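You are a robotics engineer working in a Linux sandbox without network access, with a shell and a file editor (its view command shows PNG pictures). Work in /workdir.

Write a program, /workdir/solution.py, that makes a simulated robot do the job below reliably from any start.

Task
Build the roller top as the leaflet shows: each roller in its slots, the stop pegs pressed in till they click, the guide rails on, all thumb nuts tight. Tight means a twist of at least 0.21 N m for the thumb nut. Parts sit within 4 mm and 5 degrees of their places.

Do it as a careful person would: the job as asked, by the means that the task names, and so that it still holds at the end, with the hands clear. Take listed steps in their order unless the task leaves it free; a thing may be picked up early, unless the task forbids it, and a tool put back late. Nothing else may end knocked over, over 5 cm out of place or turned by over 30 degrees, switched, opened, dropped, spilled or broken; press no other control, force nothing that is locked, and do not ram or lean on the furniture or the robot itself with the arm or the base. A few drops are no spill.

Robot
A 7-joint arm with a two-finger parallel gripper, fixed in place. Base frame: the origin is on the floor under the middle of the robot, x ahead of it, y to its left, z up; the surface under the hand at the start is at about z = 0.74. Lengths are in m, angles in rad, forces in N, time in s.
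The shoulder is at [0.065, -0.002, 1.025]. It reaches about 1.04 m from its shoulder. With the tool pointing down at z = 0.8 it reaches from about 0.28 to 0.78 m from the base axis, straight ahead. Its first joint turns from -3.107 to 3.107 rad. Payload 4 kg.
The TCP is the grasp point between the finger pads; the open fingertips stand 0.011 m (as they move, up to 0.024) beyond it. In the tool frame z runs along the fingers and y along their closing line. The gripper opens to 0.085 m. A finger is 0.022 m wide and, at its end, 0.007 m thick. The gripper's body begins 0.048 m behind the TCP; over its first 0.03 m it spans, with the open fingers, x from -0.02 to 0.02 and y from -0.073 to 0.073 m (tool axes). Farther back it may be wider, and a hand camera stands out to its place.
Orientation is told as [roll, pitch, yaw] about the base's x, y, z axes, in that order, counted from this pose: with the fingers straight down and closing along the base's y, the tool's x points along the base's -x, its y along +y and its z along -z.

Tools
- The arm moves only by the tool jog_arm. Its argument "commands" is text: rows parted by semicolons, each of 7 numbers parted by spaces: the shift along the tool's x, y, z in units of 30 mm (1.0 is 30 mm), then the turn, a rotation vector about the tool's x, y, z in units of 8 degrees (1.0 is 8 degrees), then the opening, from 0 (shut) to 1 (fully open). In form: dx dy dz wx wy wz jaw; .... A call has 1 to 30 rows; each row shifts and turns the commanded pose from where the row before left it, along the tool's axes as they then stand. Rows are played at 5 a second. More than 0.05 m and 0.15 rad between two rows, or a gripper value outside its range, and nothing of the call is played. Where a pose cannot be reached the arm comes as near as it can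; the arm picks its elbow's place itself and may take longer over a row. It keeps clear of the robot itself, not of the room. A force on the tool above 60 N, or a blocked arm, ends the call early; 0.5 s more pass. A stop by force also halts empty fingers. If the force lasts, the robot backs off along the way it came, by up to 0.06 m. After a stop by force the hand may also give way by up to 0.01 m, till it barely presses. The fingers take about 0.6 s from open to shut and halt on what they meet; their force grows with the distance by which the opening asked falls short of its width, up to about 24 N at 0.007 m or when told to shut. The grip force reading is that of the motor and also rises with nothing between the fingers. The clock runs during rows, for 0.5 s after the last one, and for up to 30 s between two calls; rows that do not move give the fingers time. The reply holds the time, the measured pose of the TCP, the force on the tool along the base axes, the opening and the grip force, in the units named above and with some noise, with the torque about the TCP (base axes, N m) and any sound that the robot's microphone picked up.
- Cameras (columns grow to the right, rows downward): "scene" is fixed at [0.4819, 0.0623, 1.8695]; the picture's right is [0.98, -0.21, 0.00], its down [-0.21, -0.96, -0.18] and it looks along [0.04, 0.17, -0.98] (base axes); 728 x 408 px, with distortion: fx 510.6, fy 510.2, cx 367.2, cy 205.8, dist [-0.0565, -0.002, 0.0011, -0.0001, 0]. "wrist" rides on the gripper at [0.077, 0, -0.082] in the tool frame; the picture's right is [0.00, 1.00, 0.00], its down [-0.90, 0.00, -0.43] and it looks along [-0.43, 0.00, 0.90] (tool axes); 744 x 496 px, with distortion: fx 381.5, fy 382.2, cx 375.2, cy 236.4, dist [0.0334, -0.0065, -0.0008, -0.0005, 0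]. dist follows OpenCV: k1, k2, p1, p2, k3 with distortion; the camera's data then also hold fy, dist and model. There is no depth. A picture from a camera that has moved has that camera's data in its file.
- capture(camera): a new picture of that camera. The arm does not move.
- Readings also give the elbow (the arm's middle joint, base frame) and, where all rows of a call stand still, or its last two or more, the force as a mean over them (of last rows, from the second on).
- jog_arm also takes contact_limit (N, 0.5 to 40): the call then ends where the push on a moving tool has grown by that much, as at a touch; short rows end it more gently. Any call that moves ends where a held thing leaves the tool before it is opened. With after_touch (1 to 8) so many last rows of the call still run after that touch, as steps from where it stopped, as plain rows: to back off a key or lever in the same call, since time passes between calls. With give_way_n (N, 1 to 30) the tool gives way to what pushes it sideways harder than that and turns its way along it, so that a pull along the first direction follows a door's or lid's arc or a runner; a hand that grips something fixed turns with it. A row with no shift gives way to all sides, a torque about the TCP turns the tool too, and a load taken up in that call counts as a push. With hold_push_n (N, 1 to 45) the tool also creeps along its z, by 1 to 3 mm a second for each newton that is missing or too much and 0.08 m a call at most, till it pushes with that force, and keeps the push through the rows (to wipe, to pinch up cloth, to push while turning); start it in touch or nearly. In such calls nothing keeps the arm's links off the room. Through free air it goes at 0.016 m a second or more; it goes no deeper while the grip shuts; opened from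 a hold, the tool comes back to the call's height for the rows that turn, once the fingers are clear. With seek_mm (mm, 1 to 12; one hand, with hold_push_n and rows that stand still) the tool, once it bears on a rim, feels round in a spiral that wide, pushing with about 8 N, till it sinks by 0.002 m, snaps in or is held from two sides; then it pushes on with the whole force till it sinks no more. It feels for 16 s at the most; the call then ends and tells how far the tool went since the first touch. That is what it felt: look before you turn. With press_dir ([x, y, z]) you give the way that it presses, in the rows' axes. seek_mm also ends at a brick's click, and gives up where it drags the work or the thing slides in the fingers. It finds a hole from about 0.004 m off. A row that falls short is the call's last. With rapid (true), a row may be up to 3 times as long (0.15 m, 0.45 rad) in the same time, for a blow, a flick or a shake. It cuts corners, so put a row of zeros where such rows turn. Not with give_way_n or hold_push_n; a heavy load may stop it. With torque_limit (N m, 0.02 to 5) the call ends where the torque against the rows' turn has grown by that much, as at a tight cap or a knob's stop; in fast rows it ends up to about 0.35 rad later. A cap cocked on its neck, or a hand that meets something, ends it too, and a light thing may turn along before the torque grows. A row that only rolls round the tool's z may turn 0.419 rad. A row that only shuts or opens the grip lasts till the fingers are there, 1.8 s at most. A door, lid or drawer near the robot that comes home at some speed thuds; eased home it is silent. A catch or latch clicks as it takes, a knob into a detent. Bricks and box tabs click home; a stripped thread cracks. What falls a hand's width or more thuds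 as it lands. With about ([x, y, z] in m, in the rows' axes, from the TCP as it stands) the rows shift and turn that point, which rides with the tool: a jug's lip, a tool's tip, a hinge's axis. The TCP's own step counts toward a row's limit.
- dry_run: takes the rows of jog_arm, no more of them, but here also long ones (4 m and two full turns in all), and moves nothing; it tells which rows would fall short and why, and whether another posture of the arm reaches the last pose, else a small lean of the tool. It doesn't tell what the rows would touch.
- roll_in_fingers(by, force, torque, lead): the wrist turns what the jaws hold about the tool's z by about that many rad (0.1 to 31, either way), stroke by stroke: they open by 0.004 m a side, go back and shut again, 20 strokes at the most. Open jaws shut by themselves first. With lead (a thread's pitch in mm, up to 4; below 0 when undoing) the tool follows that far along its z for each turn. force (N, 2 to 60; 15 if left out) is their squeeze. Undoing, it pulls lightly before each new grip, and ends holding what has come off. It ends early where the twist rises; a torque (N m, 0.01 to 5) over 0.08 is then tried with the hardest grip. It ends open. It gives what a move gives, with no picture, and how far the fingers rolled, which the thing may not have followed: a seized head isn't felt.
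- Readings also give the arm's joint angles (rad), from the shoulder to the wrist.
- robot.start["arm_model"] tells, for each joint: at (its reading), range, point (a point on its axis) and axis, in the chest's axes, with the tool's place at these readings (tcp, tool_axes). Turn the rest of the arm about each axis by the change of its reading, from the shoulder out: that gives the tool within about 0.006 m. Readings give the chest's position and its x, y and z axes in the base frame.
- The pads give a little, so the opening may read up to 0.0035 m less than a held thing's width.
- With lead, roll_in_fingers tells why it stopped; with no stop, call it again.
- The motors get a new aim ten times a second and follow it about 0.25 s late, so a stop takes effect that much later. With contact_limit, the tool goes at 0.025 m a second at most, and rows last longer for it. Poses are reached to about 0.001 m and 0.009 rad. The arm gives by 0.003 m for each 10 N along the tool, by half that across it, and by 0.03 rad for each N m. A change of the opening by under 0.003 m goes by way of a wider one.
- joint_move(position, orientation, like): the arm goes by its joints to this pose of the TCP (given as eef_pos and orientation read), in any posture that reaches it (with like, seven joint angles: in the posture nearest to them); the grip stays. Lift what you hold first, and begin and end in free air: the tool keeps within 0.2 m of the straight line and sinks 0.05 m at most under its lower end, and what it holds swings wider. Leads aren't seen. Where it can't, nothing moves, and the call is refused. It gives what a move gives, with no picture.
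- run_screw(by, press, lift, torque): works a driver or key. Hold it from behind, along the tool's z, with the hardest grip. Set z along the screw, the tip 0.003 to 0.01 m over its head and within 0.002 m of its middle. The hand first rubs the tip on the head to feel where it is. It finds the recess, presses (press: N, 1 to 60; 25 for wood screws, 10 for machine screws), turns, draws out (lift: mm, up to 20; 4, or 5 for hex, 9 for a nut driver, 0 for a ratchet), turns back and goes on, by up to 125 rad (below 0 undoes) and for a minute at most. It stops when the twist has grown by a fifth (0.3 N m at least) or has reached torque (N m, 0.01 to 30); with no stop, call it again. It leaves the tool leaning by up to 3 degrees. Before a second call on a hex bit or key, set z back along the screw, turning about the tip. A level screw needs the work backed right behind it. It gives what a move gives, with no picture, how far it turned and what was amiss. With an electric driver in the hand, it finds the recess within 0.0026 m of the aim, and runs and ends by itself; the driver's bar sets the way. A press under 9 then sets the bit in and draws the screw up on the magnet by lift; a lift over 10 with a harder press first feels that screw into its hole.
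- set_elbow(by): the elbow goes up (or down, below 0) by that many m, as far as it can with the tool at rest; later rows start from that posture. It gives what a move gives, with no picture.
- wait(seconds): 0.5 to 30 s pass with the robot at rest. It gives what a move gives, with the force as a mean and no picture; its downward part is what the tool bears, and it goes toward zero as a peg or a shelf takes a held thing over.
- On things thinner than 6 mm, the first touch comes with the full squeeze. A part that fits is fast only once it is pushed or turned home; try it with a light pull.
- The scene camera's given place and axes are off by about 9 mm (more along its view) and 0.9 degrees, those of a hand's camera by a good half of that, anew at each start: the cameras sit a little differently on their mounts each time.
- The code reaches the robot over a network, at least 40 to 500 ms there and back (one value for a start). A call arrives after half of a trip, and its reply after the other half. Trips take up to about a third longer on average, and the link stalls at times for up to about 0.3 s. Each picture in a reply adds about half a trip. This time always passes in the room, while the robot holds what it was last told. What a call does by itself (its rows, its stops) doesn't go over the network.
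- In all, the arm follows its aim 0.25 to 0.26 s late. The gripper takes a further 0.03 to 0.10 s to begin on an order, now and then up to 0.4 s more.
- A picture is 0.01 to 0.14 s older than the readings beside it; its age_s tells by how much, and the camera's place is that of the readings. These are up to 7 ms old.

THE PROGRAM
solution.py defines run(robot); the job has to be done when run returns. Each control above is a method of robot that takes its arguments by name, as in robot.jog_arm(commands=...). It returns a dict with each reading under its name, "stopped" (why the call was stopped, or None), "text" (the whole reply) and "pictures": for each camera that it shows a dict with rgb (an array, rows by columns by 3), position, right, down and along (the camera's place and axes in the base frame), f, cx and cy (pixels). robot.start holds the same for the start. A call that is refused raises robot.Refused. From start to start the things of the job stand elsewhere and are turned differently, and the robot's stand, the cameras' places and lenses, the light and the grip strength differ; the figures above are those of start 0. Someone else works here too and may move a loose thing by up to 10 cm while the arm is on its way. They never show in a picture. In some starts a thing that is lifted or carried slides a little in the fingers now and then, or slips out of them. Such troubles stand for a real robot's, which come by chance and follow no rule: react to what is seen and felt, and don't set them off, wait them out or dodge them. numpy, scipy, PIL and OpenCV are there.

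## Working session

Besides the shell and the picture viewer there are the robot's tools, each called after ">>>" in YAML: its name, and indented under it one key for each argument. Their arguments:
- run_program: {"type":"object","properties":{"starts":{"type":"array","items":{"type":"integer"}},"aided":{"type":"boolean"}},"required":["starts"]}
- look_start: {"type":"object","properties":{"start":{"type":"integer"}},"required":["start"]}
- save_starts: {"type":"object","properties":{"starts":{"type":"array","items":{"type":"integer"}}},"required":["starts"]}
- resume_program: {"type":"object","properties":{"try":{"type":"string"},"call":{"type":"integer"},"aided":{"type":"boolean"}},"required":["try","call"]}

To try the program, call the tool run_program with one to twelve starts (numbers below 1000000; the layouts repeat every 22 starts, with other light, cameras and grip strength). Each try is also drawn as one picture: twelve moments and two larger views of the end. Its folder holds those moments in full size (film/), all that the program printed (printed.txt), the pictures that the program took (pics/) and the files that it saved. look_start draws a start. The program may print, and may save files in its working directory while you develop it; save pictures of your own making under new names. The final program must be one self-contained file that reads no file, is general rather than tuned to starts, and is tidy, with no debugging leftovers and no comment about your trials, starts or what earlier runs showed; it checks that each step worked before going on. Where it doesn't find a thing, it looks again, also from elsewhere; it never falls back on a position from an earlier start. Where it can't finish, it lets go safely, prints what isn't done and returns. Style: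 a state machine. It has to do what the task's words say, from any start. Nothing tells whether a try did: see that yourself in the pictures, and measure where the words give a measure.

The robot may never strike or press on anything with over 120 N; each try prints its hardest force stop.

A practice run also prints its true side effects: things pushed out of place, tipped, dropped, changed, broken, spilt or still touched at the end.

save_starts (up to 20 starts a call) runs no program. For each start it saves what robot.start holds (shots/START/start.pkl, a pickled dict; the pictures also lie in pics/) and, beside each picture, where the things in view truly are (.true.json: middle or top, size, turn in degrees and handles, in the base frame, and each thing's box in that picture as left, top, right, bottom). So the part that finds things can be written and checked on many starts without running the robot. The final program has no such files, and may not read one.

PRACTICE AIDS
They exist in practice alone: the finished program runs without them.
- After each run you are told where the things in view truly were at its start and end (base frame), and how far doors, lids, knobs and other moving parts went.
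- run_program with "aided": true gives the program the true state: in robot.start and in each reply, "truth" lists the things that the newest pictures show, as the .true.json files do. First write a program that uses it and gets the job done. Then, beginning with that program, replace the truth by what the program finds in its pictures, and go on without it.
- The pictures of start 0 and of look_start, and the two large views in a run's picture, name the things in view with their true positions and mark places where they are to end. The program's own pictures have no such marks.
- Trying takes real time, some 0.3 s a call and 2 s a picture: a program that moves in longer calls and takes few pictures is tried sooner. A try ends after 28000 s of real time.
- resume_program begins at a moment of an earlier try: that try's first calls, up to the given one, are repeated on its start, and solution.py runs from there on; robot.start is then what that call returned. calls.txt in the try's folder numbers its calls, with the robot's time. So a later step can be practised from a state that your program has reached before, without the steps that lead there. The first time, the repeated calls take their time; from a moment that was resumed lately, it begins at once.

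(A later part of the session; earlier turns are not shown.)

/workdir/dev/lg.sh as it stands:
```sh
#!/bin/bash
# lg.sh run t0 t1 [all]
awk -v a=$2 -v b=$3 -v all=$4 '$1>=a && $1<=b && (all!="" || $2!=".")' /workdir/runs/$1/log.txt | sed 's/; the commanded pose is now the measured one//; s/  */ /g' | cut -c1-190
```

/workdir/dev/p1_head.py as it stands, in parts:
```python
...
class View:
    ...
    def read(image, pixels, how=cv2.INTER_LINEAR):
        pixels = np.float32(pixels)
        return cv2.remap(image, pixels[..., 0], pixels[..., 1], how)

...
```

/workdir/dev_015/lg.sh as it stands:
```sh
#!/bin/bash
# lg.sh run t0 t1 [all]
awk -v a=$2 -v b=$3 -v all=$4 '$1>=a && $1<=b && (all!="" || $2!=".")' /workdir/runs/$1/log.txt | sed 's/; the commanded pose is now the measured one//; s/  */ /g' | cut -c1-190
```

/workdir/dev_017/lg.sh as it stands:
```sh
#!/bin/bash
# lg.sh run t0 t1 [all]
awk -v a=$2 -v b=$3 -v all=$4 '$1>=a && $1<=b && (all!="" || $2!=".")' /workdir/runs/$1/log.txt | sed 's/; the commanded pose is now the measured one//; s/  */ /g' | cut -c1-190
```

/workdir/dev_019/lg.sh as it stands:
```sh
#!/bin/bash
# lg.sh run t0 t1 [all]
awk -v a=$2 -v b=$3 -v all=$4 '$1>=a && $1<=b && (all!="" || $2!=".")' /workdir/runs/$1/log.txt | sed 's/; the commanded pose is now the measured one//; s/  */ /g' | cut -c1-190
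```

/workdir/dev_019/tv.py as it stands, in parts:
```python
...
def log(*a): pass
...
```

>>> run_program:
  starts: [186,187,188,189,190,191,192,193]
  aided: true

```text
start 186: the program ran to its end; ended at 1356 s after 533 calls; force stops 0; side effects: none; picture: runs/021_start186/film.png
truly, at the start (base frame, m): roller frame middle [0.522, 0.41, 0.77], turned -36.0 degrees; plain roller middle [0.238, 0.736, 0.76], turned -38.0 degrees; plain roller middle [0.333, 0.663, 0.76], turned -38.0 degrees; plain roller middle [0.734, 0.228, 0.76], turned -43.0 degrees; brake roller middle [0.38, 0.626, 0.76], turned -38.0 degrees; plain roller middle [0.823, 0.147, 0.76], turned -43.0 degrees; plain roller middle [0.286, 0.7, 0.76], turned -38.0 degrees; brake roller middle [0.778, 0.188, 0.76], turned -43.0 degrees; guide rail middle [0.372, 0.258, 0.748], turned -44.0 degrees; guide rail middle [0.406, 0.305, 0.748], turned -44.0 degrees; thumb nut middle [0.22, 0.544, 0.748], turned -12.0 degrees; thumb nut middle [0.097, 0.532, 0.748], turned -145.0 degrees; thumb nut middle [0.088, 0.597, 0.748], turned 5.0 degrees; thumb nut middle [0.212, 0.473, 0.748], turned 0.0 degrees; stop peg middle [0.73, 0.034, 0.765], turned -30.0 degrees; stop peg middle [0.509, 0.083, 0.765], turned 44.0 degrees
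truly, at the end (base frame, m): roller frame middle [0.522, 0.41, 0.77], turned -36.0 degrees; plain roller middle [0.399, 0.497, 0.764], turned -36.0 degrees; plain roller middle [0.471, 0.446, 0.764], turned -35.0 degrees; plain roller middle [0.542, 0.394, 0.764], turned -36.0 degrees; brake roller middle [0.614, 0.343, 0.764], turned -36.0 degrees; plain roller middle [0.435, 0.471, 0.764], turned -36.0 degrees; plain roller middle [0.578, 0.369, 0.764], turned -35.0 degrees; brake roller middle [0.507, 0.42, 0.764], turned -36.0 degrees; guide rail middle [0.564, 0.469, 0.782], turned -35.0 degrees; guide rail middle [0.479, 0.352, 0.782], turned -36.0 degrees; thumb nut middle [0.584, 0.276, 0.798], turned -112.0 degrees; thumb nut middle [0.375, 0.425, 0.798], turned 126.0 degrees; thumb nut middle [0.46, 0.543, 0.798], turned -119.0 degrees; thumb nut middle [0.668, 0.394, 0.798], turned -65.0 degrees; stop peg middle [0.634, 0.295, 0.777], turned -35.0 degrees; stop peg middle [0.666, 0.341, 0.777], turned 68.0 degrees
injected drop of plain roller
ALIGN: injected
injected drop of stop peg
ALIGN: injected
injected drop of guide rail
ALIGN: injected
injected drop of thumb nut
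ALIGN: injected
The roller top is built.

start 187: the program ran to its end; ended at 1813 s after 536 calls; force stops 0; side effects: none; picture: runs/021_start187/film.png
truly, at the start (base frame, m): roller frame middle [0.562, 0.231, 0.77], turned -53.0 degrees; plain roller middle [0.252, 0.54, 0.76], turned -45.0 degrees; plain roller middle [0.337, 0.456, 0.76], turned -45.0 degrees; plain roller middle [0.767, 0.049, 0.76], turned -29.0 degrees; brake roller middle [0.379, 0.413, 0.76], turned -45.0 degrees; plain roller middle [0.871, -0.01, 0.76], turned -29.0 degrees; plain roller middle [0.294, 0.498, 0.76], turned -45.0 degrees; brake roller middle [0.819, 0.02, 0.76], turned -29.0 degrees; guide rail middle [0.412, 0.077, 0.748], turned -44.0 degrees; guide rail middle [0.435, 0.132, 0.748], turned -41.0 degrees; thumb nut middle [0.25, 0.363, 0.748], turned 74.0 degrees; thumb nut middle [0.121, 0.451, 0.748], turned 173.0 degrees; thumb nut middle [0.231, 0.229, 0.748], turned 47.0 degrees; thumb nut middle [0.294, 0.282, 0.748], turned 159.0 degrees; stop peg middle [0.577, -0.034, 0.765], turned 132.0 degrees; stop peg middle [0.738, -0.136, 0.765], turned 135.0 degrees
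truly, at the end (base frame, m): roller frame middle [0.562, 0.231, 0.77], turned -53.0 degrees; plain roller middle [0.471, 0.351, 0.764], turned -53.0 degrees; plain roller middle [0.524, 0.28, 0.764], turned -53.0 degrees; plain roller middle [0.498, 0.315, 0.764], turned -53.0 degrees; brake roller middle [0.631, 0.14, 0.764], turned -53.0 degrees; plain roller middle [0.604, 0.176, 0.764], turned -53.0 degrees; plain roller middle [0.493, 0.331, 0.787], turned 127.0 degrees; brake roller middle [0.551, 0.245, 0.764], turned -53.0 degrees; guide rail middle [0.412, 0.077, 0.748], turned -44.0 degrees; guide rail middle [0.435, 0.132, 0.748], turned -41.0 degrees; thumb nut middle [0.25, 0.363, 0.748], turned 74.0 degrees; thumb nut middle [0.121, 0.451, 0.748], turned 173.0 degrees; thumb nut middle [0.231, 0.229, 0.748], turned 47.0 degrees; thumb nut middle [0.294, 0.282, 0.748], turned 159.0 degrees; stop peg middle [0.577, -0.034, 0.765], turned 132.0 degrees; stop peg middle [0.738, -0.136, 0.765], turned 135.0 degrees
injected drop of plain roller
ALIGN: injected
SEARCH: no plain roller is found there
CHOOSE: no plain roller is found within reach
CHOOSE: no plain roller is found within reach
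CHOOSE: no plain roller is found within reach
CHOOSE: no plain roller is found within reach
PICK: the plain roller is not where it was
SEARCH: no plain roller is found there
CHOOSE: no plain roller is found within reach
CHOOSE: no plain roller is found within reach
CHOOSE: no plain roller is found within reach
CHOOSE: no plain roller is found within reach
CHOOSE: no plain roller is found within reach
CHOOSE: no plain roller is found within reach
CHOOSE: no plain roller is found within reach
CHOOSE: no plain roller is found within reach
CHOOSE: no plain roller is found within reach
Not done: the plain roller for slot 5, the stop peg for the left hole, the guide rail for the left wall, the thumb nut for the front left stud, the thumb nut for the rear left stud, the stop peg for the right hole, the guide rail for the right wall, the thumb nut for the front right stud, the thumb nut for the rear right stud

start 188: the program ran to its end; ended at 1396 s after 550 calls; force stops 0; side effects: none; picture: runs/021_start188/film.png
truly, at the start (base frame, m): roller frame middle [0.503, 0.388, 0.77], turned -38.0 degrees; plain roller middle [0.213, 0.714, 0.76], turned -28.0 degrees; plain roller middle [0.318, 0.657, 0.76], turned -28.0 degrees; plain roller middle [0.668, 0.21, 0.76], turned -33.0 degrees; brake roller middle [0.371, 0.628, 0.76], turned -28.0 degrees; plain roller middle [0.768, 0.144, 0.76], turned -33.0 degrees; plain roller middle [0.266, 0.686, 0.76], turned -28.0 degrees; brake roller middle [0.718, 0.177, 0.76], turned -33.0 degrees; guide rail middle [0.331, 0.281, 0.748], turned 130.0 degrees; guide rail middle [0.365, 0.32, 0.748], turned -45.0 degrees; thumb nut middle [0.145, 0.572, 0.748], turned 61.0 degrees; thumb nut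 middle [0.238, 0.493, 0.748], turned 15.0 degrees; thumb nut middle [0.112, 0.531, 0.748], turned 5.0 degrees; thumb nut middle [0.156, 0.446, 0.748], turned 100.0 degrees; stop peg middle [0.527, 0.073, 0.765], turned 2.0 degrees; stop peg middle [0.493, 0.159, 0.765], turned -91.0 degrees
truly, at the end (base frame, m): roller frame middle [0.503, 0.388, 0.77], turned -38.0 degrees; plain roller middle [0.384, 0.48, 0.764], turned -38.0 degrees; plain roller middle [0.453, 0.426, 0.764], turned -38.0 degrees; plain roller middle [0.523, 0.373, 0.764], turned -38.0 degrees; brake roller middle [0.487, 0.398, 0.764], turned -38.0 degrees; plain roller middle [0.559, 0.346, 0.764], turned -38.0 degrees; plain roller middle [0.418, 0.452, 0.764], turned -38.0 degrees; brake roller middle [0.592, 0.319, 0.764], turned -38.0 degrees; guide rail middle [0.457, 0.33, 0.782], turned 142.0 degrees; guide rail middle [0.547, 0.446, 0.782], turned -38.0 degrees; thumb nut middle [0.648, 0.367, 0.798], turned -12.0 degrees; thumb nut middle [0.56, 0.252, 0.798], turned -69.0 degrees; thumb nut middle [0.446, 0.524, 0.798], turned -40.0 degrees; thumb nut middle [0.357, 0.409, 0.798], turned 39.0 degrees; stop peg middle [0.645, 0.314, 0.777], turned 25.0 degrees; stop peg middle [0.611, 0.269, 0.777], turned 163.0 degrees
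injected drop of brake roller
ALIGN: injected
injected drop of stop peg
ALIGN: injected
injected drop of guide rail
ALIGN: injected
injected drop of thumb nut
ALIGN: injected
The roller top is built.

start 189: the program ran to its end; ended at 1144 s after 473 calls; force stops 0; side effects: none; picture: runs/021_start189/film.png
truly, at the start (base frame, m): roller frame middle [0.572, 0.401, 0.77], turned -43.0 degrees; plain roller middle [0.272, 0.673, 0.76], turned -47.0 degrees; plain roller middle [0.353, 0.584, 0.76], turned -47.0 degrees; plain roller middle [0.746, 0.226, 0.76], turned -54.0 degrees; brake roller middle [0.394, 0.54, 0.76], turned -47.0 degrees; plain roller middle [0.817, 0.13, 0.76], turned -54.0 degrees; plain roller middle [0.313, 0.629, 0.76], turned -47.0 degrees; brake roller middle [0.782, 0.178, 0.76], turned -54.0 degrees; guide rail middle [0.464, 0.261, 0.748], turned 135.0 degrees; guide rail middle [0.494, 0.312, 0.748], turned -43.0 degrees; thumb nut middle [0.319, 0.804, 0.748], turned -116.0 degrees; thumb nut middle [0.275, 0.756, 0.748], turned 69.0 degrees; thumb nut middle [0.124, 0.561, 0.748], turned -46.0 degrees; thumb nut middle [0.224, 0.449, 0.748], turned 151.0 degrees; stop peg middle [0.534, 0.123, 0.765], turned -21.0 degrees; stop peg middle [0.604, 0.055, 0.765], turned 136.0 degrees
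truly, at the end (base frame, m): roller frame middle [0.572, 0.401, 0.77], turned -43.0 degrees; plain roller middle [0.462, 0.504, 0.764], turned -43.0 degrees; plain roller middle [0.59, 0.384, 0.764], turned -43.0 degrees; plain roller middle [0.623, 0.352, 0.764], turned -43.0 degrees; brake roller middle [0.654, 0.322, 0.764], turned -43.0 degrees; plain roller middle [0.495, 0.475, 0.764], turned -43.0 degrees; guide rail middle [0.464, 0.261, 0.748], turned 135.0 degrees; guide rail middle [0.494, 0.312, 0.748], turned -43.0 degrees; thumb nut middle [0.319, 0.804, 0.748], turned -116.0 degrees; thumb nut middle [0.27, 0.76, 0.748], turned 69.0 degrees; thumb nut middle [0.124, 0.561, 0.748], turned -46.0 degrees; thumb nut middle [0.224, 0.449, 0.748], turned 151.0 degrees; stop peg middle [0.297, 0.55, 0.75], turned 44.0 degrees; stop peg middle [0.668, 0.273, 0.777], turned 153.0 degrees; roller rest middle [0.327, 0.638, 0.745], turned -43.0 degrees; baby hairbrush middle [0.138, 0.753, 0.752], turned -135.0 degrees
injected drop of plain roller
ALIGN: injected
injected drop of stop peg
ALIGN: injected
PICK: the fingers met something on their way to the stop peg
PICK: the fingers met something on their way to the stop peg
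PICK: the fingers met something on their way to the stop peg
PICK: the fingers met something on their way to the stop peg
PICK: the fingers met something on their way to the stop peg
PICK: the fingers met something on their way to the stop peg
PICK: the fingers met something on their way to the stop peg
PICK: the fingers met something on their way to the stop peg
PICK: the fingers met something on their way to the stop peg
PICK: the fingers met something on their way to the stop peg
PICK: the fingers met something on their way to the stop peg
PICK: the fingers met something on their way to the stop peg
Not done: the stop peg for the left hole, the guide rail for the left wall, the thumb nut for the front left stud, the thumb nut for the rear left stud, the guide rail for the right wall, the thumb nut for the front right stud, the thumb nut for the rear right stud

start 190: the program ran to its end; ended at 1535 s after 567 calls; force stops 0; side effects: none; picture: runs/021_start190/film.png
truly, at the start (base frame, m): roller frame middle [0.482, 0.302, 0.77], turned -42.0 degrees; plain roller middle [0.216, 0.617, 0.76], turned -56.0 degrees; plain roller middle [0.283, 0.518, 0.76], turned -56.0 degrees; plain roller middle [0.626, 0.069, 0.76], turned -39.0 degrees; brake roller middle [0.316, 0.468, 0.76], turned -56.0 degrees; plain roller middle [0.72, -0.006, 0.76], turned -39.0 degrees; plain roller middle [0.249, 0.567, 0.76], turned -56.0 degrees; brake roller middle [0.673, 0.031, 0.76], turned -39.0 degrees; guide rail middle [0.355, 0.085, 0.748], turned -52.0 degrees; guide rail middle [0.323, 0.271, 0.748], turned -43.0 degrees; thumb nut middle [0.052, 0.461, 0.748], turned -119.0 degrees; thumb nut middle [0.199, 0.724, 0.748], turned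 68.0 degrees; thumb nut middle [0.19, 0.319, 0.748], turned -10.0 degrees; thumb nut middle [0.062, 0.548, 0.748], turned 115.0 degrees; stop peg middle [0.843, 0.117, 0.765], turned -16.0 degrees; stop peg middle [0.625, -0.101, 0.765], turned -155.0 degrees
truly, at the end (base frame, m): roller frame middle [0.482, 0.302, 0.77], turned -42.0 degrees; plain roller middle [0.372, 0.403, 0.764], turned -42.0 degrees; plain roller middle [0.436, 0.342, 0.764], turned -42.0 degrees; plain roller middle [0.501, 0.285, 0.764], turned -42.0 degrees; brake roller middle [0.567, 0.225, 0.764], turned 138.0 degrees; plain roller middle [0.403, 0.373, 0.764], turned -42.0 degrees; plain roller middle [0.535, 0.255, 0.764], turned -42.0 degrees; brake roller middle [0.468, 0.313, 0.764], turned -42.0 degrees; guide rail middle [0.434, 0.247, 0.782], turned -42.0 degrees; guide rail middle [0.532, 0.356, 0.782], turned -42.0 degrees; thumb nut middle [0.529, 0.162, 0.798], turned 135.0 degrees; thumb nut middle [0.626, 0.27, 0.798], turned -76.0 degrees; thumb nut middle [0.338, 0.334, 0.798], turned -60.0 degrees; thumb nut middle [0.436, 0.442, 0.798], turned 37.0 degrees; stop peg middle [0.618, 0.217, 0.777], turned -6.0 degrees; stop peg middle [0.581, 0.175, 0.777], turned 112.0 degrees
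injected drop of brake roller
ALIGN: injected
injected drop of stop peg
ALIGN: injected
ALIGN: the arm was stopped: stopped in row 15: the held thing left the tool; the commanded pose is now the measured one
PICK: the guide rail is not where it was
injected drop of thumb nut
ALIGN: injected
The roller top is built.

start 191: the program ran to its end; ended at 1341 s after 547 calls; force stops 0; side effects: none; picture: runs/021_start191/film.png
truly, at the start (base frame, m): roller frame middle [0.562, 0.385, 0.77], turned -34.0 degrees; plain roller middle [0.285, 0.687, 0.76], turned -45.0 degrees; plain roller middle [0.37, 0.603, 0.76], turned -45.0 degrees; plain roller middle [0.773, 0.2, 0.76], turned -61.0 degrees; brake roller middle [0.413, 0.561, 0.76], turned -45.0 degrees; plain roller middle [0.832, 0.095, 0.76], turned -61.0 degrees; plain roller middle [0.327, 0.645, 0.76], turned -45.0 degrees; brake roller middle [0.802, 0.147, 0.76], turned -61.0 degrees; guide rail middle [0.413, 0.227, 0.748], turned -42.0 degrees; guide rail middle [0.485, 0.248, 0.748], turned -42.0 degrees; thumb nut middle [0.27, 0.517, 0.748], turned 168.0 degrees; thumb nut middle [0.121, 0.643, 0.748], turned -25.0 degrees; thumb nut middle [0.332, 0.396, 0.748], turned 120.0 degrees; thumb nut middle [0.339, 0.221, 0.748], turned -121.0 degrees; stop peg middle [0.543, 0.074, 0.765], turned -15.0 degrees; stop peg middle [0.419, 0.157, 0.765], turned -136.0 degrees
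truly, at the end (base frame, m): roller frame middle [0.56, 0.382, 0.77], turned -33.0 degrees; plain roller middle [0.434, 0.465, 0.764], turned -33.0 degrees; plain roller middle [0.507, 0.415, 0.764], turned -33.0 degrees; plain roller middle [0.619, 0.344, 0.764], turned -33.0 degrees; brake roller middle [0.654, 0.319, 0.764], turned -33.0 degrees; plain roller middle [0.471, 0.439, 0.764], turned -33.0 degrees; plain roller middle [0.581, 0.367, 0.764], turned -33.0 degrees; brake roller middle [0.545, 0.391, 0.764], turned -33.0 degrees; guide rail middle [0.6, 0.442, 0.782], turned -33.0 degrees; guide rail middle [0.521, 0.321, 0.782], turned -33.0 degrees; thumb nut middle [0.627, 0.251, 0.798], turned 97.0 degrees; thumb nut middle [0.492, 0.513, 0.798], turned -89.0 degrees; thumb nut middle [0.413, 0.391, 0.798], turned 69.0 degrees; thumb nut middle [0.707, 0.373, 0.798], turned -145.0 degrees; stop peg middle [0.677, 0.272, 0.777], turned -3.0 degrees; stop peg middle [0.707, 0.319, 0.777], turned 66.0 degrees
injected drop of plain roller
ALIGN: injected
injected drop of stop peg
ALIGN: injected
injected drop of guide rail
ALIGN: injected
PLACE: the thumb nut did not go into the rear right stud
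injected drop of thumb nut
ALIGN: injected
The roller top is built.

start 192: the program ran to its end; ended at 1855 s after 683 calls; force stops 0; side effects: none; picture: runs/021_start192/film.png
truly, at the start (base frame, m): roller frame middle [0.611, 0.272, 0.77], turned -52.0 degrees; plain roller middle [0.306, 0.584, 0.76], turned -60.0 degrees; plain roller middle [0.366, 0.481, 0.76], turned -60.0 degrees; plain roller middle [0.754, 0.084, 0.76], turned -49.0 degrees; brake roller middle [0.396, 0.429, 0.76], turned -60.0 degrees; plain roller middle [0.832, -0.007, 0.76], turned -49.0 degrees; plain roller middle [0.336, 0.532, 0.76], turned -60.0 degrees; brake roller middle [0.793, 0.039, 0.76], turned -49.0 degrees; guide rail middle [0.437, 0.102, 0.748], turned -48.0 degrees; guide rail middle [0.51, 0.172, 0.748], turned -41.0 degrees; thumb nut middle [0.146, 0.452, 0.748], turned 146.0 degrees; thumb nut middle [0.218, 0.461, 0.748], turned -91.0 degrees; thumb nut middle [0.358, 0.31, 0.748], turned 41.0 degrees; thumb nut middle [0.255, 0.4, 0.748], turned 19.0 degrees; stop peg middle [0.936, -0.024, 0.765], turned 131.0 degrees; stop peg middle [0.784, -0.117, 0.765], turned 168.0 degrees
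truly, at the end (base frame, m): roller frame middle [0.611, 0.272, 0.77], turned -52.0 degrees; plain roller middle [0.517, 0.389, 0.764], turned -51.0 degrees; plain roller middle [0.627, 0.252, 0.764], turned -51.0 degrees; plain roller middle [0.654, 0.217, 0.764], turned -52.0 degrees; brake roller middle [0.682, 0.182, 0.764], turned -52.0 degrees; plain roller middle [0.544, 0.355, 0.764], turned 129.0 degrees; plain roller middle [0.572, 0.321, 0.764], turned -51.0 degrees; brake roller middle [0.599, 0.287, 0.764], turned -52.0 degrees; guide rail middle [0.667, 0.317, 0.782], turned -51.0 degrees; guide rail middle [0.554, 0.228, 0.782], turned -51.0 degrees; thumb nut middle [0.588, 0.418, 0.798], turned 80.0 degrees; thumb nut middle [0.747, 0.217, 0.798], turned -144.0 degrees; thumb nut middle [0.474, 0.327, 0.798], turned -13.0 degrees; thumb nut middle [0.634, 0.127, 0.798], turned -78.0 degrees; stop peg middle [0.731, 0.166, 0.777], turned 144.0 degrees; stop peg middle [0.687, 0.131, 0.777], turned -169.0 degrees
injected drop of plain roller
ALIGN: injected
injected drop of stop peg
ALIGN: injected
PICK: the guide rail is not where it was
injected drop of thumb nut
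ALIGN: injected
SEARCH: no thumb nut is found there
PICK: the fingers did not close on the thumb nut
SEARCH: no thumb nut is found there
PICK: the thumb nut is not where it was
SEARCH: no thumb nut is found there
PICK: the thumb nut is not where it was
SEARCH: no thumb nut is found there
ALIGN: the arm was stopped: stopped in row 16: the held thing left the tool; the commanded pose is now the measured one
The roller top is built.

start 193: the program ran to its end; ended at 1390 s after 504 calls; force stops 0; side effects: none; picture: runs/021_start193/film.png
truly, at the start (base frame, m): roller frame middle [0.584, 0.302, 0.77], turned -43.0 degrees; plain roller middle [0.358, 0.653, 0.76], turned -71.0 degrees; plain roller middle [0.397, 0.54, 0.76], turned -71.0 degrees; plain roller middle [0.766, 0.152, 0.76], turned -26.0 degrees; brake roller middle [0.416, 0.483, 0.76], turned -71.0 degrees; plain roller middle [0.874, 0.099, 0.76], turned -26.0 degrees; plain roller middle [0.377, 0.597, 0.76], turned -71.0 degrees; brake roller middle [0.82, 0.125, 0.76], turned -26.0 degrees; guide rail middle [0.491, 0.071, 0.748], turned 133.0 degrees; guide rail middle [0.524, 0.193, 0.748], turned -48.0 degrees; thumb nut middle [0.227, 0.384, 0.748], turned 80.0 degrees; thumb nut middle [0.273, 0.352, 0.748], turned -117.0 degrees; thumb nut middle [0.167, 0.622, 0.748], turned 53.0 degrees; thumb nut middle [0.3, 0.427, 0.748], turned 141.0 degrees; stop peg middle [0.379, 0.237, 0.765], turned 37.0 degrees; stop peg middle [0.741, -0.052, 0.765], turned -175.0 degrees
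truly, at the end (base frame, m): roller frame middle [0.583, 0.302, 0.77], turned -43.0 degrees; plain roller middle [0.473, 0.405, 0.764], turned 137.0 degrees; plain roller middle [0.537, 0.343, 0.764], turned -43.0 degrees; plain roller middle [0.505, 0.374, 0.764], turned -43.0 degrees; brake roller middle [0.667, 0.225, 0.764], turned -43.0 degrees; plain roller middle [0.635, 0.255, 0.764], turned -43.0 degrees; plain roller middle [0.602, 0.285, 0.764], turned -43.0 degrees; brake roller middle [0.571, 0.314, 0.764], turned -43.0 degrees; guide rail middle [0.534, 0.249, 0.782], turned 137.0 degrees; guide rail middle [0.633, 0.355, 0.782], turned -43.0 degrees; thumb nut middle [0.44, 0.336, 0.798], turned 70.0 degrees; thumb nut middle [0.726, 0.268, 0.798], turned 154.0 degrees; thumb nut middle [0.538, 0.442, 0.798], turned -35.0 degrees; thumb nut middle [0.628, 0.162, 0.798], turned 51.0 degrees; stop peg middle [0.68, 0.174, 0.777], turned 9.0 degrees; stop peg middle [0.718, 0.215, 0.777], turned -144.0 degrees
injected drop of plain roller
ALIGN: injected
injected drop of stop peg
ALIGN: injected
injected drop of guide rail
ALIGN: injected
injected drop of thumb nut
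ALIGN: injected
The roller top is built.
```

```bash
cd /workdir && for s in 186 188 190 191 192 193; do echo "--- $s"; grep -E "DROPPED|TROUBLE|== (SET_DOWN|SURVEY)| stray \[|set down" runs/021_start$s/log.txt | cut -c1-150; done
```

```text
--- 186
  26.7 == SURVEY None
 164.6 DROPPED plain roller 0.7694 [0.3998 0.4967 0.832] [-0.1499 -0.0007 0.092] 0
 164.6 TROUBLE injected
 178.8 stray [0.3812 0.5412 0.754] 0 1 (true-est [-0.2 -0.2 -0] -35.00 90)
 315.5 DROPPED stop peg 0.7424 [0.6311 0.324 0.8428] [0.1391 -0.006 0.1028] 0
 315.5 TROUBLE injected
 329.7 stray [0.7379 0.2859 0.7506] 1 1.861e-08 (true-est [0.1 0.1 -0.6] 177.00 91)
 347.6 stray [0.7381 0.285 0.75] 1 -2.939e-07 (true-est [-0.1 1.00 0] 177.00 91)
 415.5 == SET_DOWN (stop peg the table)
 424.7 set down [0.7396 0.3104 -1.98 -4.43 -0.0961 -2.53]
 438.4 stray [0.3193 0.541 0.7496] 1 5.661e-08 (true-est [-0.3 0 0.4] -115.00 90)
 455.3 stray [0.3196 0.541 0.7497] 1 -3.652e-08 (true-est [-0.6 -0 0.3] -115.00 90)
 501.6 == SET_DOWN (stop peg the table)
 517.1 set down [-0.8874 -0.0906 -3.65 -0.1633 -3.48 -7.29]
 534.8 stray [0.318 0.5413 0.7637] 0 1 (true-est [0 -0.3 1.30] 2.00 0)
 551.6 stray [0.3182 0.5412 0.7639] 0 1 (true-est [-0.2 -0.2 1.10] 2.00 0)
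 621.2 DROPPED guide rail 0.9946 [0.5422 0.4406 0.8257] [-0.001 0.0368 0.0857] 0
 621.2 TROUBLE injected
 634.2 stray [0.5375 0.4369 0.7979] 0 0.9968 (true-est [0.5 -0.9 0.1] -36.00 5)
1013.5 DROPPED thumb nut 0.3122 [0.1941 0.5153 0.8264] [-0.3276 -0.1057 0.0864] 0
1013.5 TROUBLE injected
1026.6 stray [0.1055 0.5313 0.7482] 0 1.00 (true-est [0.5 -0.3 -0.2] -153.00 0)
1046.0 stray [0.1056 0.5311 0.7479] 0 1.00 (true-est [0.4 -0.1 0.1] -153.00 0)
--- 188
  24.8 == SURVEY None
  98.3 DROPPED brake roller 0.05663 [0.6812 0.2287 0.8321] [0.2387 -0.0175 0.0921] 0
  98.3 TROUBLE injected
 112.2 stray [0.7196 0.1767 0.7577] 0 0.9999 (true-est [0.4 0.3 2.30] -33.00 90)
 125.4 stray [0.7199 0.1769 0.7584] 0 1 (true-est [0.1 0.1 1.60] -33.00 90)
 369.2 DROPPED stop peg 0.9834 [0.5735 0.2554 0.8427] [0.137 -0.0622 0.1027] 0.0002
 369.2 TROUBLE injected
 383.7 stray [0.6009 0.2588 0.7754] 1 6.165e-08 (true-est [0.1 0.2 0.6] -82.00 90)
 407.4 stray [0.6003 0.2587 0.7754] 1 -0.02091 (true-est [0.7 0.3 0.6] -82.00 90)
 443.9 == SET_DOWN (stop peg the table)
 452.0 set down [-0.2821 -0.1861 -2.38 3.31 3.70 -1.12]
 465.9 stray [0.5981 -0.0428 0.7481] 1 1.988e-08 (true-est [-0.1 -0.2 1.90] 175.00 90)
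 483.0 stray [0.5981 -0.0427 0.7491] 1 -0.01226 (true-est [-0.1 -0.3 0.9] 175.00 90)
 529.5 == SET_DOWN (stop peg the table)
 541.6 set down [0.519 0.5453 -4.25 -3.41 0.7012 0.1329]
 557.1 stray [0.5982 -0.0431 0.7626] 0 1.00 (true-est [-0.2 0.1 2.40] 135.00 0)
 575.8 stray [0.5982 -0.0432 0.7634] 0 1 (true-est [-0.2 0.2 1.60] 135.00 0)
 672.6 DROPPED guide rail 0.6451 [0.4821 0.3581 0.8252] [0.002 -0.0374 0.0852] 0.0001
 672.6 TROUBLE injected
 685.7 stray [0.4083 0.3244 0.7462] 0 1 (true-est [0.7 -0.4 1.80] 137.00 0)
 706.5 stray [0.4082 0.325 0.7466] 0 1 (true-est [0.8 -1.00 1.40] 137.00 0)
1067.0 DROPPED thumb nut 0.2649 [0.3498 0.4434 0.8281] [-0.1545 -0.0496 0.0881] 0
1067.0 TROUBLE injected
1080.3 stray [0.2799 0.4797 0.7466] 0 1.00 (true-est [0.1 -0.7 1.40] 8.00 0)
1100.1 stray [0.28 0.4794 0.7476] 0 1.00 (true-est [-0 -0.4 0.4] 8.00 0)
--- 190
  28.1 == SURVEY None
 150.9 DROPPED brake roller 0.233 [0.4154 0.4095 0.8338] [-0.1216 0.0349 0.0938] 0
 150.9 TROUBLE injected
 166.9 stray [0.3488 0.4775 0.7639] 0 0.9979 (true-est [0.2 0.5 -1.90] 154.00 94)
 181.9 stray [0.3486 0.478 0.7625] 0 0.9979 (true-est [0.4 -0 -0.5] 154.00 94)
 420.5 DROPPED stop peg 0.1029 [0.8128 0.1346 0.8441] [0.3578 0.0974 0.1041] 0.0001
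 420.5 TROUBLE injected
 436.8 stray [0.8437 0.1206 0.7647] 0 1.00 (true-est [0.3 -0.6 0.3] -12.00 0)
 454.3 stray [0.8439 0.1204 0.7645] 0 1.00 (true-est [0.1 -0.4 0.5] -12.00 0)
 523.5 TROUBLE the arm was stopped: stopped in row 15: the held thing left the tool; the commanded pose is now the measured one
 541.4 stray [0.5023 0.0487 0.7522] 1 -1.374e-09 (true-est [-0.3 -0.7 -2.20] 40.00 90)
 561.5 stray [0.5021 0.0478 0.7508] 1 -1.019e-07 (true-est [-0.1 0.2 -0.8] 40.00 90)
 592.2 == SET_DOWN (stop peg the table)
 605.2 set down [0.3976 0.7922 1.15 2.97 1.20 3.28]
 622.2 stray [0.6555 0.0747 0.7716] 0 1.00 (true-est [-0.5 0.3 -0.6] 100.00 0)
 643.6 stray [0.6554 0.0749 0.7708] 0 1.00 (true-est [-0.4 0.1 0.2] 100.00 0)
 748.8 TROUBLE the guide rail is not where it was
 764.6 stray [0.393 0.1646 0.7491] 0 1 (true-est [0 0.4 -1.10] -64.00 0)
 785.8 stray [0.3922 0.1653 0.7483] 0 1 (true-est [0.8 -0.3 -0.3] -64.00 0)
 858.7 DROPPED thumb nut 0.3334 [0.3447 0.5905 0.8285] [-0.2953 0.1217 0.0885] 0.0001
 858.7 TROUBLE injected
 874.3 stray [0.3068 0.6461 0.7503] 0 1 (true-est [0.2 -0.1 -2.30] 57.00 0)
 893.1 stray [0.3065 0.6464 0.749] 0 1.00 (true-est [0.5 -0.4 -1.00] 57.00 0)
--- 191
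  23.2 == SURVEY None
 131.2 DROPPED plain roller 0.1833 [0.7697 0.1993 0.8291] [0.2761 -0.0364 0.0891] 0
 131.2 TROUBLE injected
 145.2 stray [0.8193 0.1217 0.7601] 0 0.9999 (true-est [0.7 0.3 -0.1] -61.00 90)
 158.9 stray [0.8193 0.1219 0.7602] 0 1 (true-est [0.7 0.1 -0.2] -61.00 90)
 353.4 DROPPED stop peg 0.8509 [0.6941 0.2829 0.8433] [0.1664 -0.0101 0.1033] 0
 353.4 TROUBLE injected
 366.4 stray [0.7258 0.2181 0.7521] 1 -6.773e-08 (true-est [0.2 -0.1 -1.10] 43.00 91)
 383.5 stray [0.7264 0.2173 0.7508] 1 -8.191e-09 (true-est [-0.4 0.7 0.2] 43.00 91)
 423.2 == SET_DOWN (stop peg the table)
 436.4 set down [0.9707 -0.3867 -5.33 -4.04 0.6407 1.32]
 452.4 stray [0.1236 0.5356 0.7646] 0 1.00 (true-est [0.4 0.4 0.4] 125.00 0)
 468.4 stray [0.1235 0.5357 0.7644] 0 1 (true-est [0.5 0.3 0.6] 125.00 0)
 538.8 DROPPED guide rail 0.4031 [0.5535 0.3584 0.8246] [0.0078 -0.0264 0.0846] 0
 538.8 TROUBLE injected
 551.3 stray [0.5107 0.2911 0.7486] 0 1 (true-est [0.3 -0.1 -0.6] -39.00 0)
 572.0 stray [0.5102 0.2915 0.7481] 0 1 (true-est [0.8 -0.5 -0.1] -39.00 0)
 977.8 TROUBLE the thumb nut did not go into the rear right stud
 991.3 stray [0.4131 0.3919 0.8049] 0 1.00 (true-est [-0.1 0.1 -0.9] 116.00 0)
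1012.1 stray [0.413 0.3916 0.8045] 0 1.00 (true-est [-0 0.4 -0.5] 116.00 0)
1137.6 DROPPED thumb nut 0.1177 [0.3647 0.2374 0.8268] [-0.0841 -0.2278 0.0868] 0.0001
1137.6 TROUBLE injected
1150.0 stray [0.3426 0.2273 0.7486] 0 1 (true-est [-0.6 -0.3 -0.6] -121.00 0)
1167.6 stray [0.3424 0.2273 0.7483] 0 1.00 (true-est [-0.4 -0.3 -0.3] -121.00 0)
--- 192
  25.5 == SURVEY None
 133.4 DROPPED plain roller 0.6661 [0.6127 0.3103 0.8321] [-0.0286 0.0247 0.0921] 0
 133.4 TROUBLE injected
 147.6 stray [0.6416 0.2703 0.7757] 0 0.9624 (true-est [-0.6 -0.3 0.3] 139.00 106)
 309.0 DROPPED stop peg 0.06037 [0.9153 0.0003 0.8427] [0.4023 0.0691 0.1027] 0.0001
 309.0 TROUBLE injected
 325.2 stray [0.9348 -0.0246 0.7641] 0 1 (true-est [0.2 -0.4 0.9] 140.00 0)
 340.7 stray [0.9347 -0.0245 0.7643] 0 1 (true-est [0.3 -0.5 0.7] 140.00 0)
 458.7 TROUBLE the guide rail is not where it was
 471.9 stray [0.4541 0.1441 0.747] 0 1 (true-est [0.9 -0.1 1.00] -49.00 0)
 493.3 stray [0.4543 0.1441 0.7476] 0 1 (true-est [0.7 -0.1 0.4] -49.00 0)
 574.0 DROPPED thumb nut 0.4274 [0.3812 0.4836 0.8268] [-0.3086 -0.0479 0.0868] 0
 574.0 TROUBLE injected
 586.7 stray [0.2956 0.4727 0.7534] 1 -0.05253 (true-est [-1.60 -0.7 -0.4] -104.00 44)
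 615.0 TROUBLE no thumb nut is found there
 636.5 == SURVEY None
1155.7 TROUBLE the fingers did not close on the thumb nut
1169.6 stray [0.2933 0.4698 0.75] 0 0.9633 (true-est [0.7 0.2 2.00] -110.00 46)
1199.0 TROUBLE no thumb nut is found there
1216.8 == SURVEY None
1299.4 TROUBLE the thumb nut is not where it was
1314.7 TROUBLE no thumb nut is found there
1328.3 == SURVEY None
1425.0 TROUBLE the thumb nut is not where it was
1438.7 TROUBLE no thumb nut is found there
1457.0 == SURVEY None
1558.5 TROUBLE the arm was stopped: stopped in row 16: the held thing left the tool; the commanded pose is now the measured one
1571.6 stray [0.4157 0.3608 0.7525] 1 8.403e-11 (true-est [3.30 0.2 0.5] -91.00 85)
1600.2 stray [0.4193 0.3607 0.7538] 1 -4.982e-09 (true-est [-0.3 0.3 -0.8] -91.00 85)
1643.5 == SET_DOWN (thumb nut the table)
1656.1 set down [-0.3947 0.1026 -0.8972 -1.91 -5.69 -1.87]
1672.5 stray [0.4358 0.1865 0.7469] 0 1.00 (true-est [0.2 0.5 1.10] -99.00 0)
1691.0 stray [0.4358 0.1864 0.7483] 0 1.00 (true-est [0.2 0.6 -0.3] -99.00 0)
--- 193
  29.3 == SURVEY None
 234.9 DROPPED plain roller 0.01791 [0.3944 0.6058 0.8341] [-0.345 0.0927 0.0941] 0
 234.9 TROUBLE injected
 251.2 stray [0.3571 0.6509 0.7634] 0 0.9996 (true-est [-0.1 0.1 -3.40] -71.00 90)
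 390.7 DROPPED stop peg 0.1278 [0.7379 -0.0224 0.8431] [0.3348 -0.1321 0.1031] 0.0002
 390.7 TROUBLE injected
 407.6 stray [0.7439 -0.052 0.7646] 0 1.00 (true-est [0.1 -0 0.4] -167.00 0)
 426.1 stray [0.744 -0.0521 0.7639] 0 1 (true-est [0 0.1 1.10] -167.00 0)
 602.8 DROPPED guide rail 0.9736 [0.5593 0.2731 0.8293] [0.0023 -0.0381 0.0893] 0.0001
 602.8 TROUBLE injected
 618.4 stray [0.5535 0.2769 0.7864] 0 1 (true-est [0.5 -0.9 -0.4] 132.00 0)
1021.0 DROPPED thumb nut 0.3732 [0.3294 0.3836 0.8279] [-0.2411 -0.1142 0.0879] 0.0004
1021.0 TROUBLE injected
1036.7 stray [0.2594 0.3877 0.7496] 0 1.00 (true-est [-0.4 -0.7 -1.60] 80.00 0)
1059.0 stray [0.2594 0.3874 0.749] 0 1.00 (true-est [-0.4 -0.4 -1.00] 80.00 0)
```

```bash
cd /workdir && grep -n DROPPED runs/021_start187/log.txt; t=$(grep DROPPED runs/021_start187/log.txt | awk '{print $1}' | head -1); dev/lg.sh 021_start187 $t 620 | grep -v cand | head -90
```

```text
262: 278.2 DROPPED plain roller 0.7765 [0.5255 0.2782 0.8315] [-0.0599 -0.0005 0.0915] 0.0001
 278.2 DROPPED plain roller 0.7765 [0.5255 0.2782 0.8315] [-0.0599 -0.0005 0.0915] 0.0001
 278.2 TROUBLE injected
 278.2 == RECOVER (plain roller slot 3)
 280.9 == SEARCH None
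 284.7 picture 33
 289.3 picture 34
 293.8 picture 35
 293.8 frame (0.789 0.7895 0.7882) 1855 [-0.409 0.3867 -0 0 0 0.3051]
 293.8 stray? plain roller 0.6668 8.00 [0.6711 0.1213 0.771] 0 0.9973
 293.8 stray? plain roller 0.6576 18.00 [0.678 0.1132 0.7566] 0 0.9997
 293.8 stray? plain roller 0.5969 -44.50 [0.5327 0.1448 0.7597] 0 0.8718
 293.8 stray? plain roller 0.5704 19.50 [0.6029 0.4388 0.7472] 0 0.9989
 293.8 TROUBLE no plain roller is found there
 293.8 == RECOVER None
 301.7 == SURVEY None
 306.8 picture 36
 311.7 picture 37
 314.5 picture 38
 319.3 picture 39
 319.3 frame (0.8444 0.844 0.8444) 1900 [0.2708 0.3277 -0 0 0 -0.9852]
 319.3 found (0 2 2 2 4) (0 2 2 2 4) 1
 331.8 picture 40
 331.8 found (0 2 2 2 4) (0 2 2 2 4) 1
 339.8 picture 41
 339.8 found (0 2 2 2 4) (0 2 2 2 4) 1
 347.8 picture 42
 347.8 found (0 2 2 2 4) (0 2 2 2 4) 1
 355.4 picture 43
 355.4 found (0 2 2 2 4) (0 2 2 2 4) 1
 362.1 picture 44
 362.1 found (0 2 2 2 4) (0 2 2 2 4) 1
 370.9 picture 45
 370.9 found (0 2 2 2 4) (0 2 2 2 4) 1
 377.3 picture 46
 377.3 found (0 2 2 2 4) (0 2 2 2 4) 1
 391.4 picture 47
 391.4 found (0 2 2 2 4) (0 2 2 2 4) 1
 391.4 == CHOOSE None
 391.4 job plain roller slot 3 1.07 [1.03 0.5332 0.7711 -0.2398 0 -0] 0.046 [0.5439 0.5429 0.7757 0.1032 -0 0] [0 -0 0.0117]
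 391.4 == PICK (plain roller slot 3)
 406.2 picture 48
 406.2 part 0.9556 86 [0.1668 -0.4409 -1.23 -0 -0 -3.11] (true-est [0.5 -0.5 1.80] -45.00 90)
 408.7 picture 49
 408.7 part 0.7614 67 [0.0931 -0.0893 0.1864 -0 0 1.60] (true-est [0.4 -0.5 1.60] -45.00 90)
 415.5 == ALIGN (plain roller slot 3)
 419.1 picture 50
 419.1 held True 0.7241 42 [0.0794 0.0919 -0.3733 0.0128 8.11 4.26] (true-est [-0.6 0.3 1.00] -53.00 90)
 419.1 held False 0.7414 43 [0.1609 0.084 -0.5124 0.0138 10.55 4.44] (true-est [-0.6 0.2 0.9] -53.00 90)
 419.1 frame (0.6681 0.6659 0.6638) 306 [0.1286 -0.5831 -0 0 -0 0.5175]
 419.1 == PLACE (plain roller slot 3)
 427.9 gap True -0.5517
 430.6 == CHOOSE None
 430.6 TROUBLE no plain roller is found within reach
 430.6 == RECOVER None
 432.5 == SURVEY None
 437.6 picture 51
 442.8 picture 52
 445.6 picture 53
 450.4 picture 54
 450.4 frame (0.8458 0.8458 0.8458) 2085 [-0.2477 0.2979 -0 0 0 1.03]
 450.4 found (0 1 2 2 4) (0 1 2 2 4) 1
 464.4 picture 55
 464.4 found (0 1 2 2 4) (0 1 2 2 4) 1
 473.8 picture 56
 473.8 found (0 1 2 2 4) (0 1 2 2 4) 1
 481.9 picture 57
 481.9 found (0 1 2 2 4) (0 1 2 2 4) 1
 490.9 picture 58
 490.9 found (0 1 2 2 4) (0 1 2 2 4) 1
 498.8 picture 59
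 498.8 found (0 1 2 2 4) (0 1 2 2 4) 1
 507.5 picture 60
 507.5 found (0 1 2 2 4) (0 1 2 2 4) 1
 514.2 picture 61
 514.2 found (0 1 2 2 4) (0 1 2 2 4) 1
 528.4 picture 62
 528.4 found (0 1 2 2 4) (0 1 2 2 4) 1
 528.4 == CHOOSE None
 528.4 TROUBLE no plain roller is found within reach
 528.4 == RECOVER None
 535.3 == SURVEY None
 538.5 picture 63
 543.3 picture 64
 546.1 picture 65
 551.3 picture 66
 551.3 frame (0.8353 0.8341 0.8349) 2059 [0.1244 0.2952 -0 0 0 -0.2538]
 551.3 found (0 1 2 2 4) (0 1 2 2 4) 1
 571.8 picture 67
 571.8 found (0 1 2 2 3) (0 1 2 2 4) 1
 580.9 picture 68
```

```bash
cd /workdir && python3 dev/tv.py 3 0.8 021_start187:33,34,35 021_start189:$(python3 - <<'E'
import re
L=open('/workdir/runs/021_start189/log.txt').read().split('DROPPED stop peg')[1]
print(','.join(re.findall(r'picture (\d+)',L)[3:9]))
E
); t=$(grep "DROPPED stop" runs/021_start189/log.txt | awk '{print $1}' | head -1); dev/lg.sh 021_start189 $t 640 | grep -v -E "cand|ranked|leaning" | head -70
```

```text
 329.5 DROPPED stop peg 0.2936 [0.598 0.1894 0.8452] [0.1643 -0.136 0.1052] 0
 329.5 TROUBLE injected
 329.5 == RECOVER (stop peg the left hole)
 331.8 == SEARCH None
 335.6 picture 47
 339.5 picture 48
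 343.4 picture 49
 343.4 frame (0.7679 0.7673 0.7647) 1290 [-0.0673 0.523 0 -0 0 -1.28]
 343.4 stray? stop peg 0.8034 73.00 [0.5864 0.0498 0.7516] 1 -5.896e-08
 343.4 stray [0.5864 0.0498 0.7516] 1 -5.896e-08 (true-est [-0.4 -0.8 -1.60] 90.00 90)
 352.1 picture 50
 356.1 picture 51
 360.0 picture 52
 360.0 frame (0.8 0.8 0.8) 4 [0.6837 0.4587 0 -0 0 0.7427]
 360.0 stray? stop peg 0.8067 52.00 [0.5995 0.049 0.7505] 1 9.308e-08
 360.0 stray? stop peg 0.674 -45.00 [0.5841 0.049 0.7351] 0 1.00
 360.0 stray? stop peg 0.2712 -80.00 [0.6013 0.0352 0.7853] 0 1.00
 360.0 stray? stop peg 0.2677 51.00 [0.5859 0.049 0.7505] 1 0.008153
 360.0 stray [0.5995 0.049 0.7505] 1 9.308e-08 (true-est [-13.50 0 -0.5] 90.00 90)
 360.0 == CHOOSE None
 360.0 job stop peg the table 5.76 [0.092 0.5333 0.7674 -0.0922 -0.15 0] 0.038 [1.18 0.6001 0.7696 -1.58 -0.15 0] [0.0109 -0 0.0154]
 360.0 == PICK (stop peg the table)
 385.0 picture 53
 385.0 part 0.8833 53 [0.1819 -0.2181 0.2219 0 0 1.36] (true-est [-13.70 0.2 -0.8] 90.00 90)
 386.8 picture 54
 386.8 part 0.9167 55 [0.2474 0.0796 0.387 0 0 2.19] (true-est [-13.90 0.1 -1.10] 90.00 90)
 393.1 == SET_DOWN (stop peg the table)
 401.7 set down [-1.88 -1.08 9.42 1.82 -0.7789 0.1821]
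 404.2 == SEARCH None
 407.0 picture 55
 410.9 picture 56
 414.8 picture 57
 414.8 frame (0.8529 0.8591 0.8576) 568 [0.1469 0.2863 0 0 0 1.19]
 414.8 stray? stop peg 0.8175 76.00 [0.2795 0.5515 0.7513] 1 7.443e-08
 414.8 stray [0.2795 0.5515 0.7513] 1 7.443e-08 (true-est [0.5 -0.5 -1.30] 60.00 90)
 423.0 picture 58
 426.9 picture 59
 430.9 picture 60
 430.9 frame (0.719 0.7233 0.7476) 151 [0.6413 -0.033 0 0 0 2.74]
 430.9 stray? stop peg 0.7871 63.00 [0.2794 0.5514 0.7506] 1 -2.069e-07
 430.9 stray [0.2794 0.5514 0.7506] 1 -2.069e-07 (true-est [0.6 -0.4 -0.6] 60.00 90)
 430.9 == CHOOSE None
 430.9 job stop peg the table 3.77 [1.15 0.5909 0.7672 1.50 0.75 0] 0.026 [1.19 0.6002 0.7945 1.54 -0.8208 0] [0.008 0 0.0302]
 430.9 == PICK (stop peg the table)
 455.1 picture 61
 455.1 part 0.8667 52 [0.4292 -0.4377 0.033 -0 0 -1.09] (true-est [0.2 0.1 -0.6] 60.00 90)
 456.9 picture 62
 456.9 part 0.85 51 [0.2018 0.3377 0.3814 0 -0 4.06] (true-est [-0 -0.3 -1.00] 60.00 90)
 460.4 TROUBLE the fingers met something on their way to the stop peg
 460.4 == RECOVER (stop peg the table)
 462.6 == SEARCH None
 462.6 elbow (0.4375 0.1464 1.15) (0.391 1.28 -0.904 1.13 0.147 1.12 1.73)
 462.6 -> (0.3595 0.2277 1.21) (0.663 1.10 -0.192 1.15 -0.574 1.21 2.17)
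 468.5 picture 63
 472.4 picture 64
 476.4 picture 65
 476.4 frame (0.781 0.781 0.7741) 428 [-0.2565 -0.2978 0 -0 0 -0.3877]
 476.4 stray? stop peg 0.7986 73.00 [0.2793 0.5511 0.7513] 1 -2.674e-07
 476.4 stray [0.2793 0.5511 0.7513] 1 -2.674e-07 (true-est [0.7 -0.1 -1.30] 60.00 90)
 484.5 picture 66
 488.4 picture 67
 492.3 picture 68
 492.3 frame (0.7778 0.7874 0.7729) 161 [0.0783 0.7976 0 0 0 1.25]
 492.3 stray? stop peg 0.793 60.00 [0.2793 0.5513 0.7502] 1 -1.553e-07
 492.3 stray? stop peg 0.4424 69.00 [0.2796 0.5513 0.7507] 1 -0.06372
 492.3 stray [0.2796 0.5513 0.7507] 1 -0.06372 (true-est [0.4 -0.3 -0.7] 60.00 90)
 492.3 == CHOOSE None
 492.3 job stop peg the table 5.42 [1.15 0.5907 0.767 -1.66 -0.5138 0] 0.026 [1.20 0.6003 0.7926 -1.60 1.12 0] [-0.0144 0 0.0268]
 492.3 == PICK (stop peg the table)
 520.5 picture 69
```

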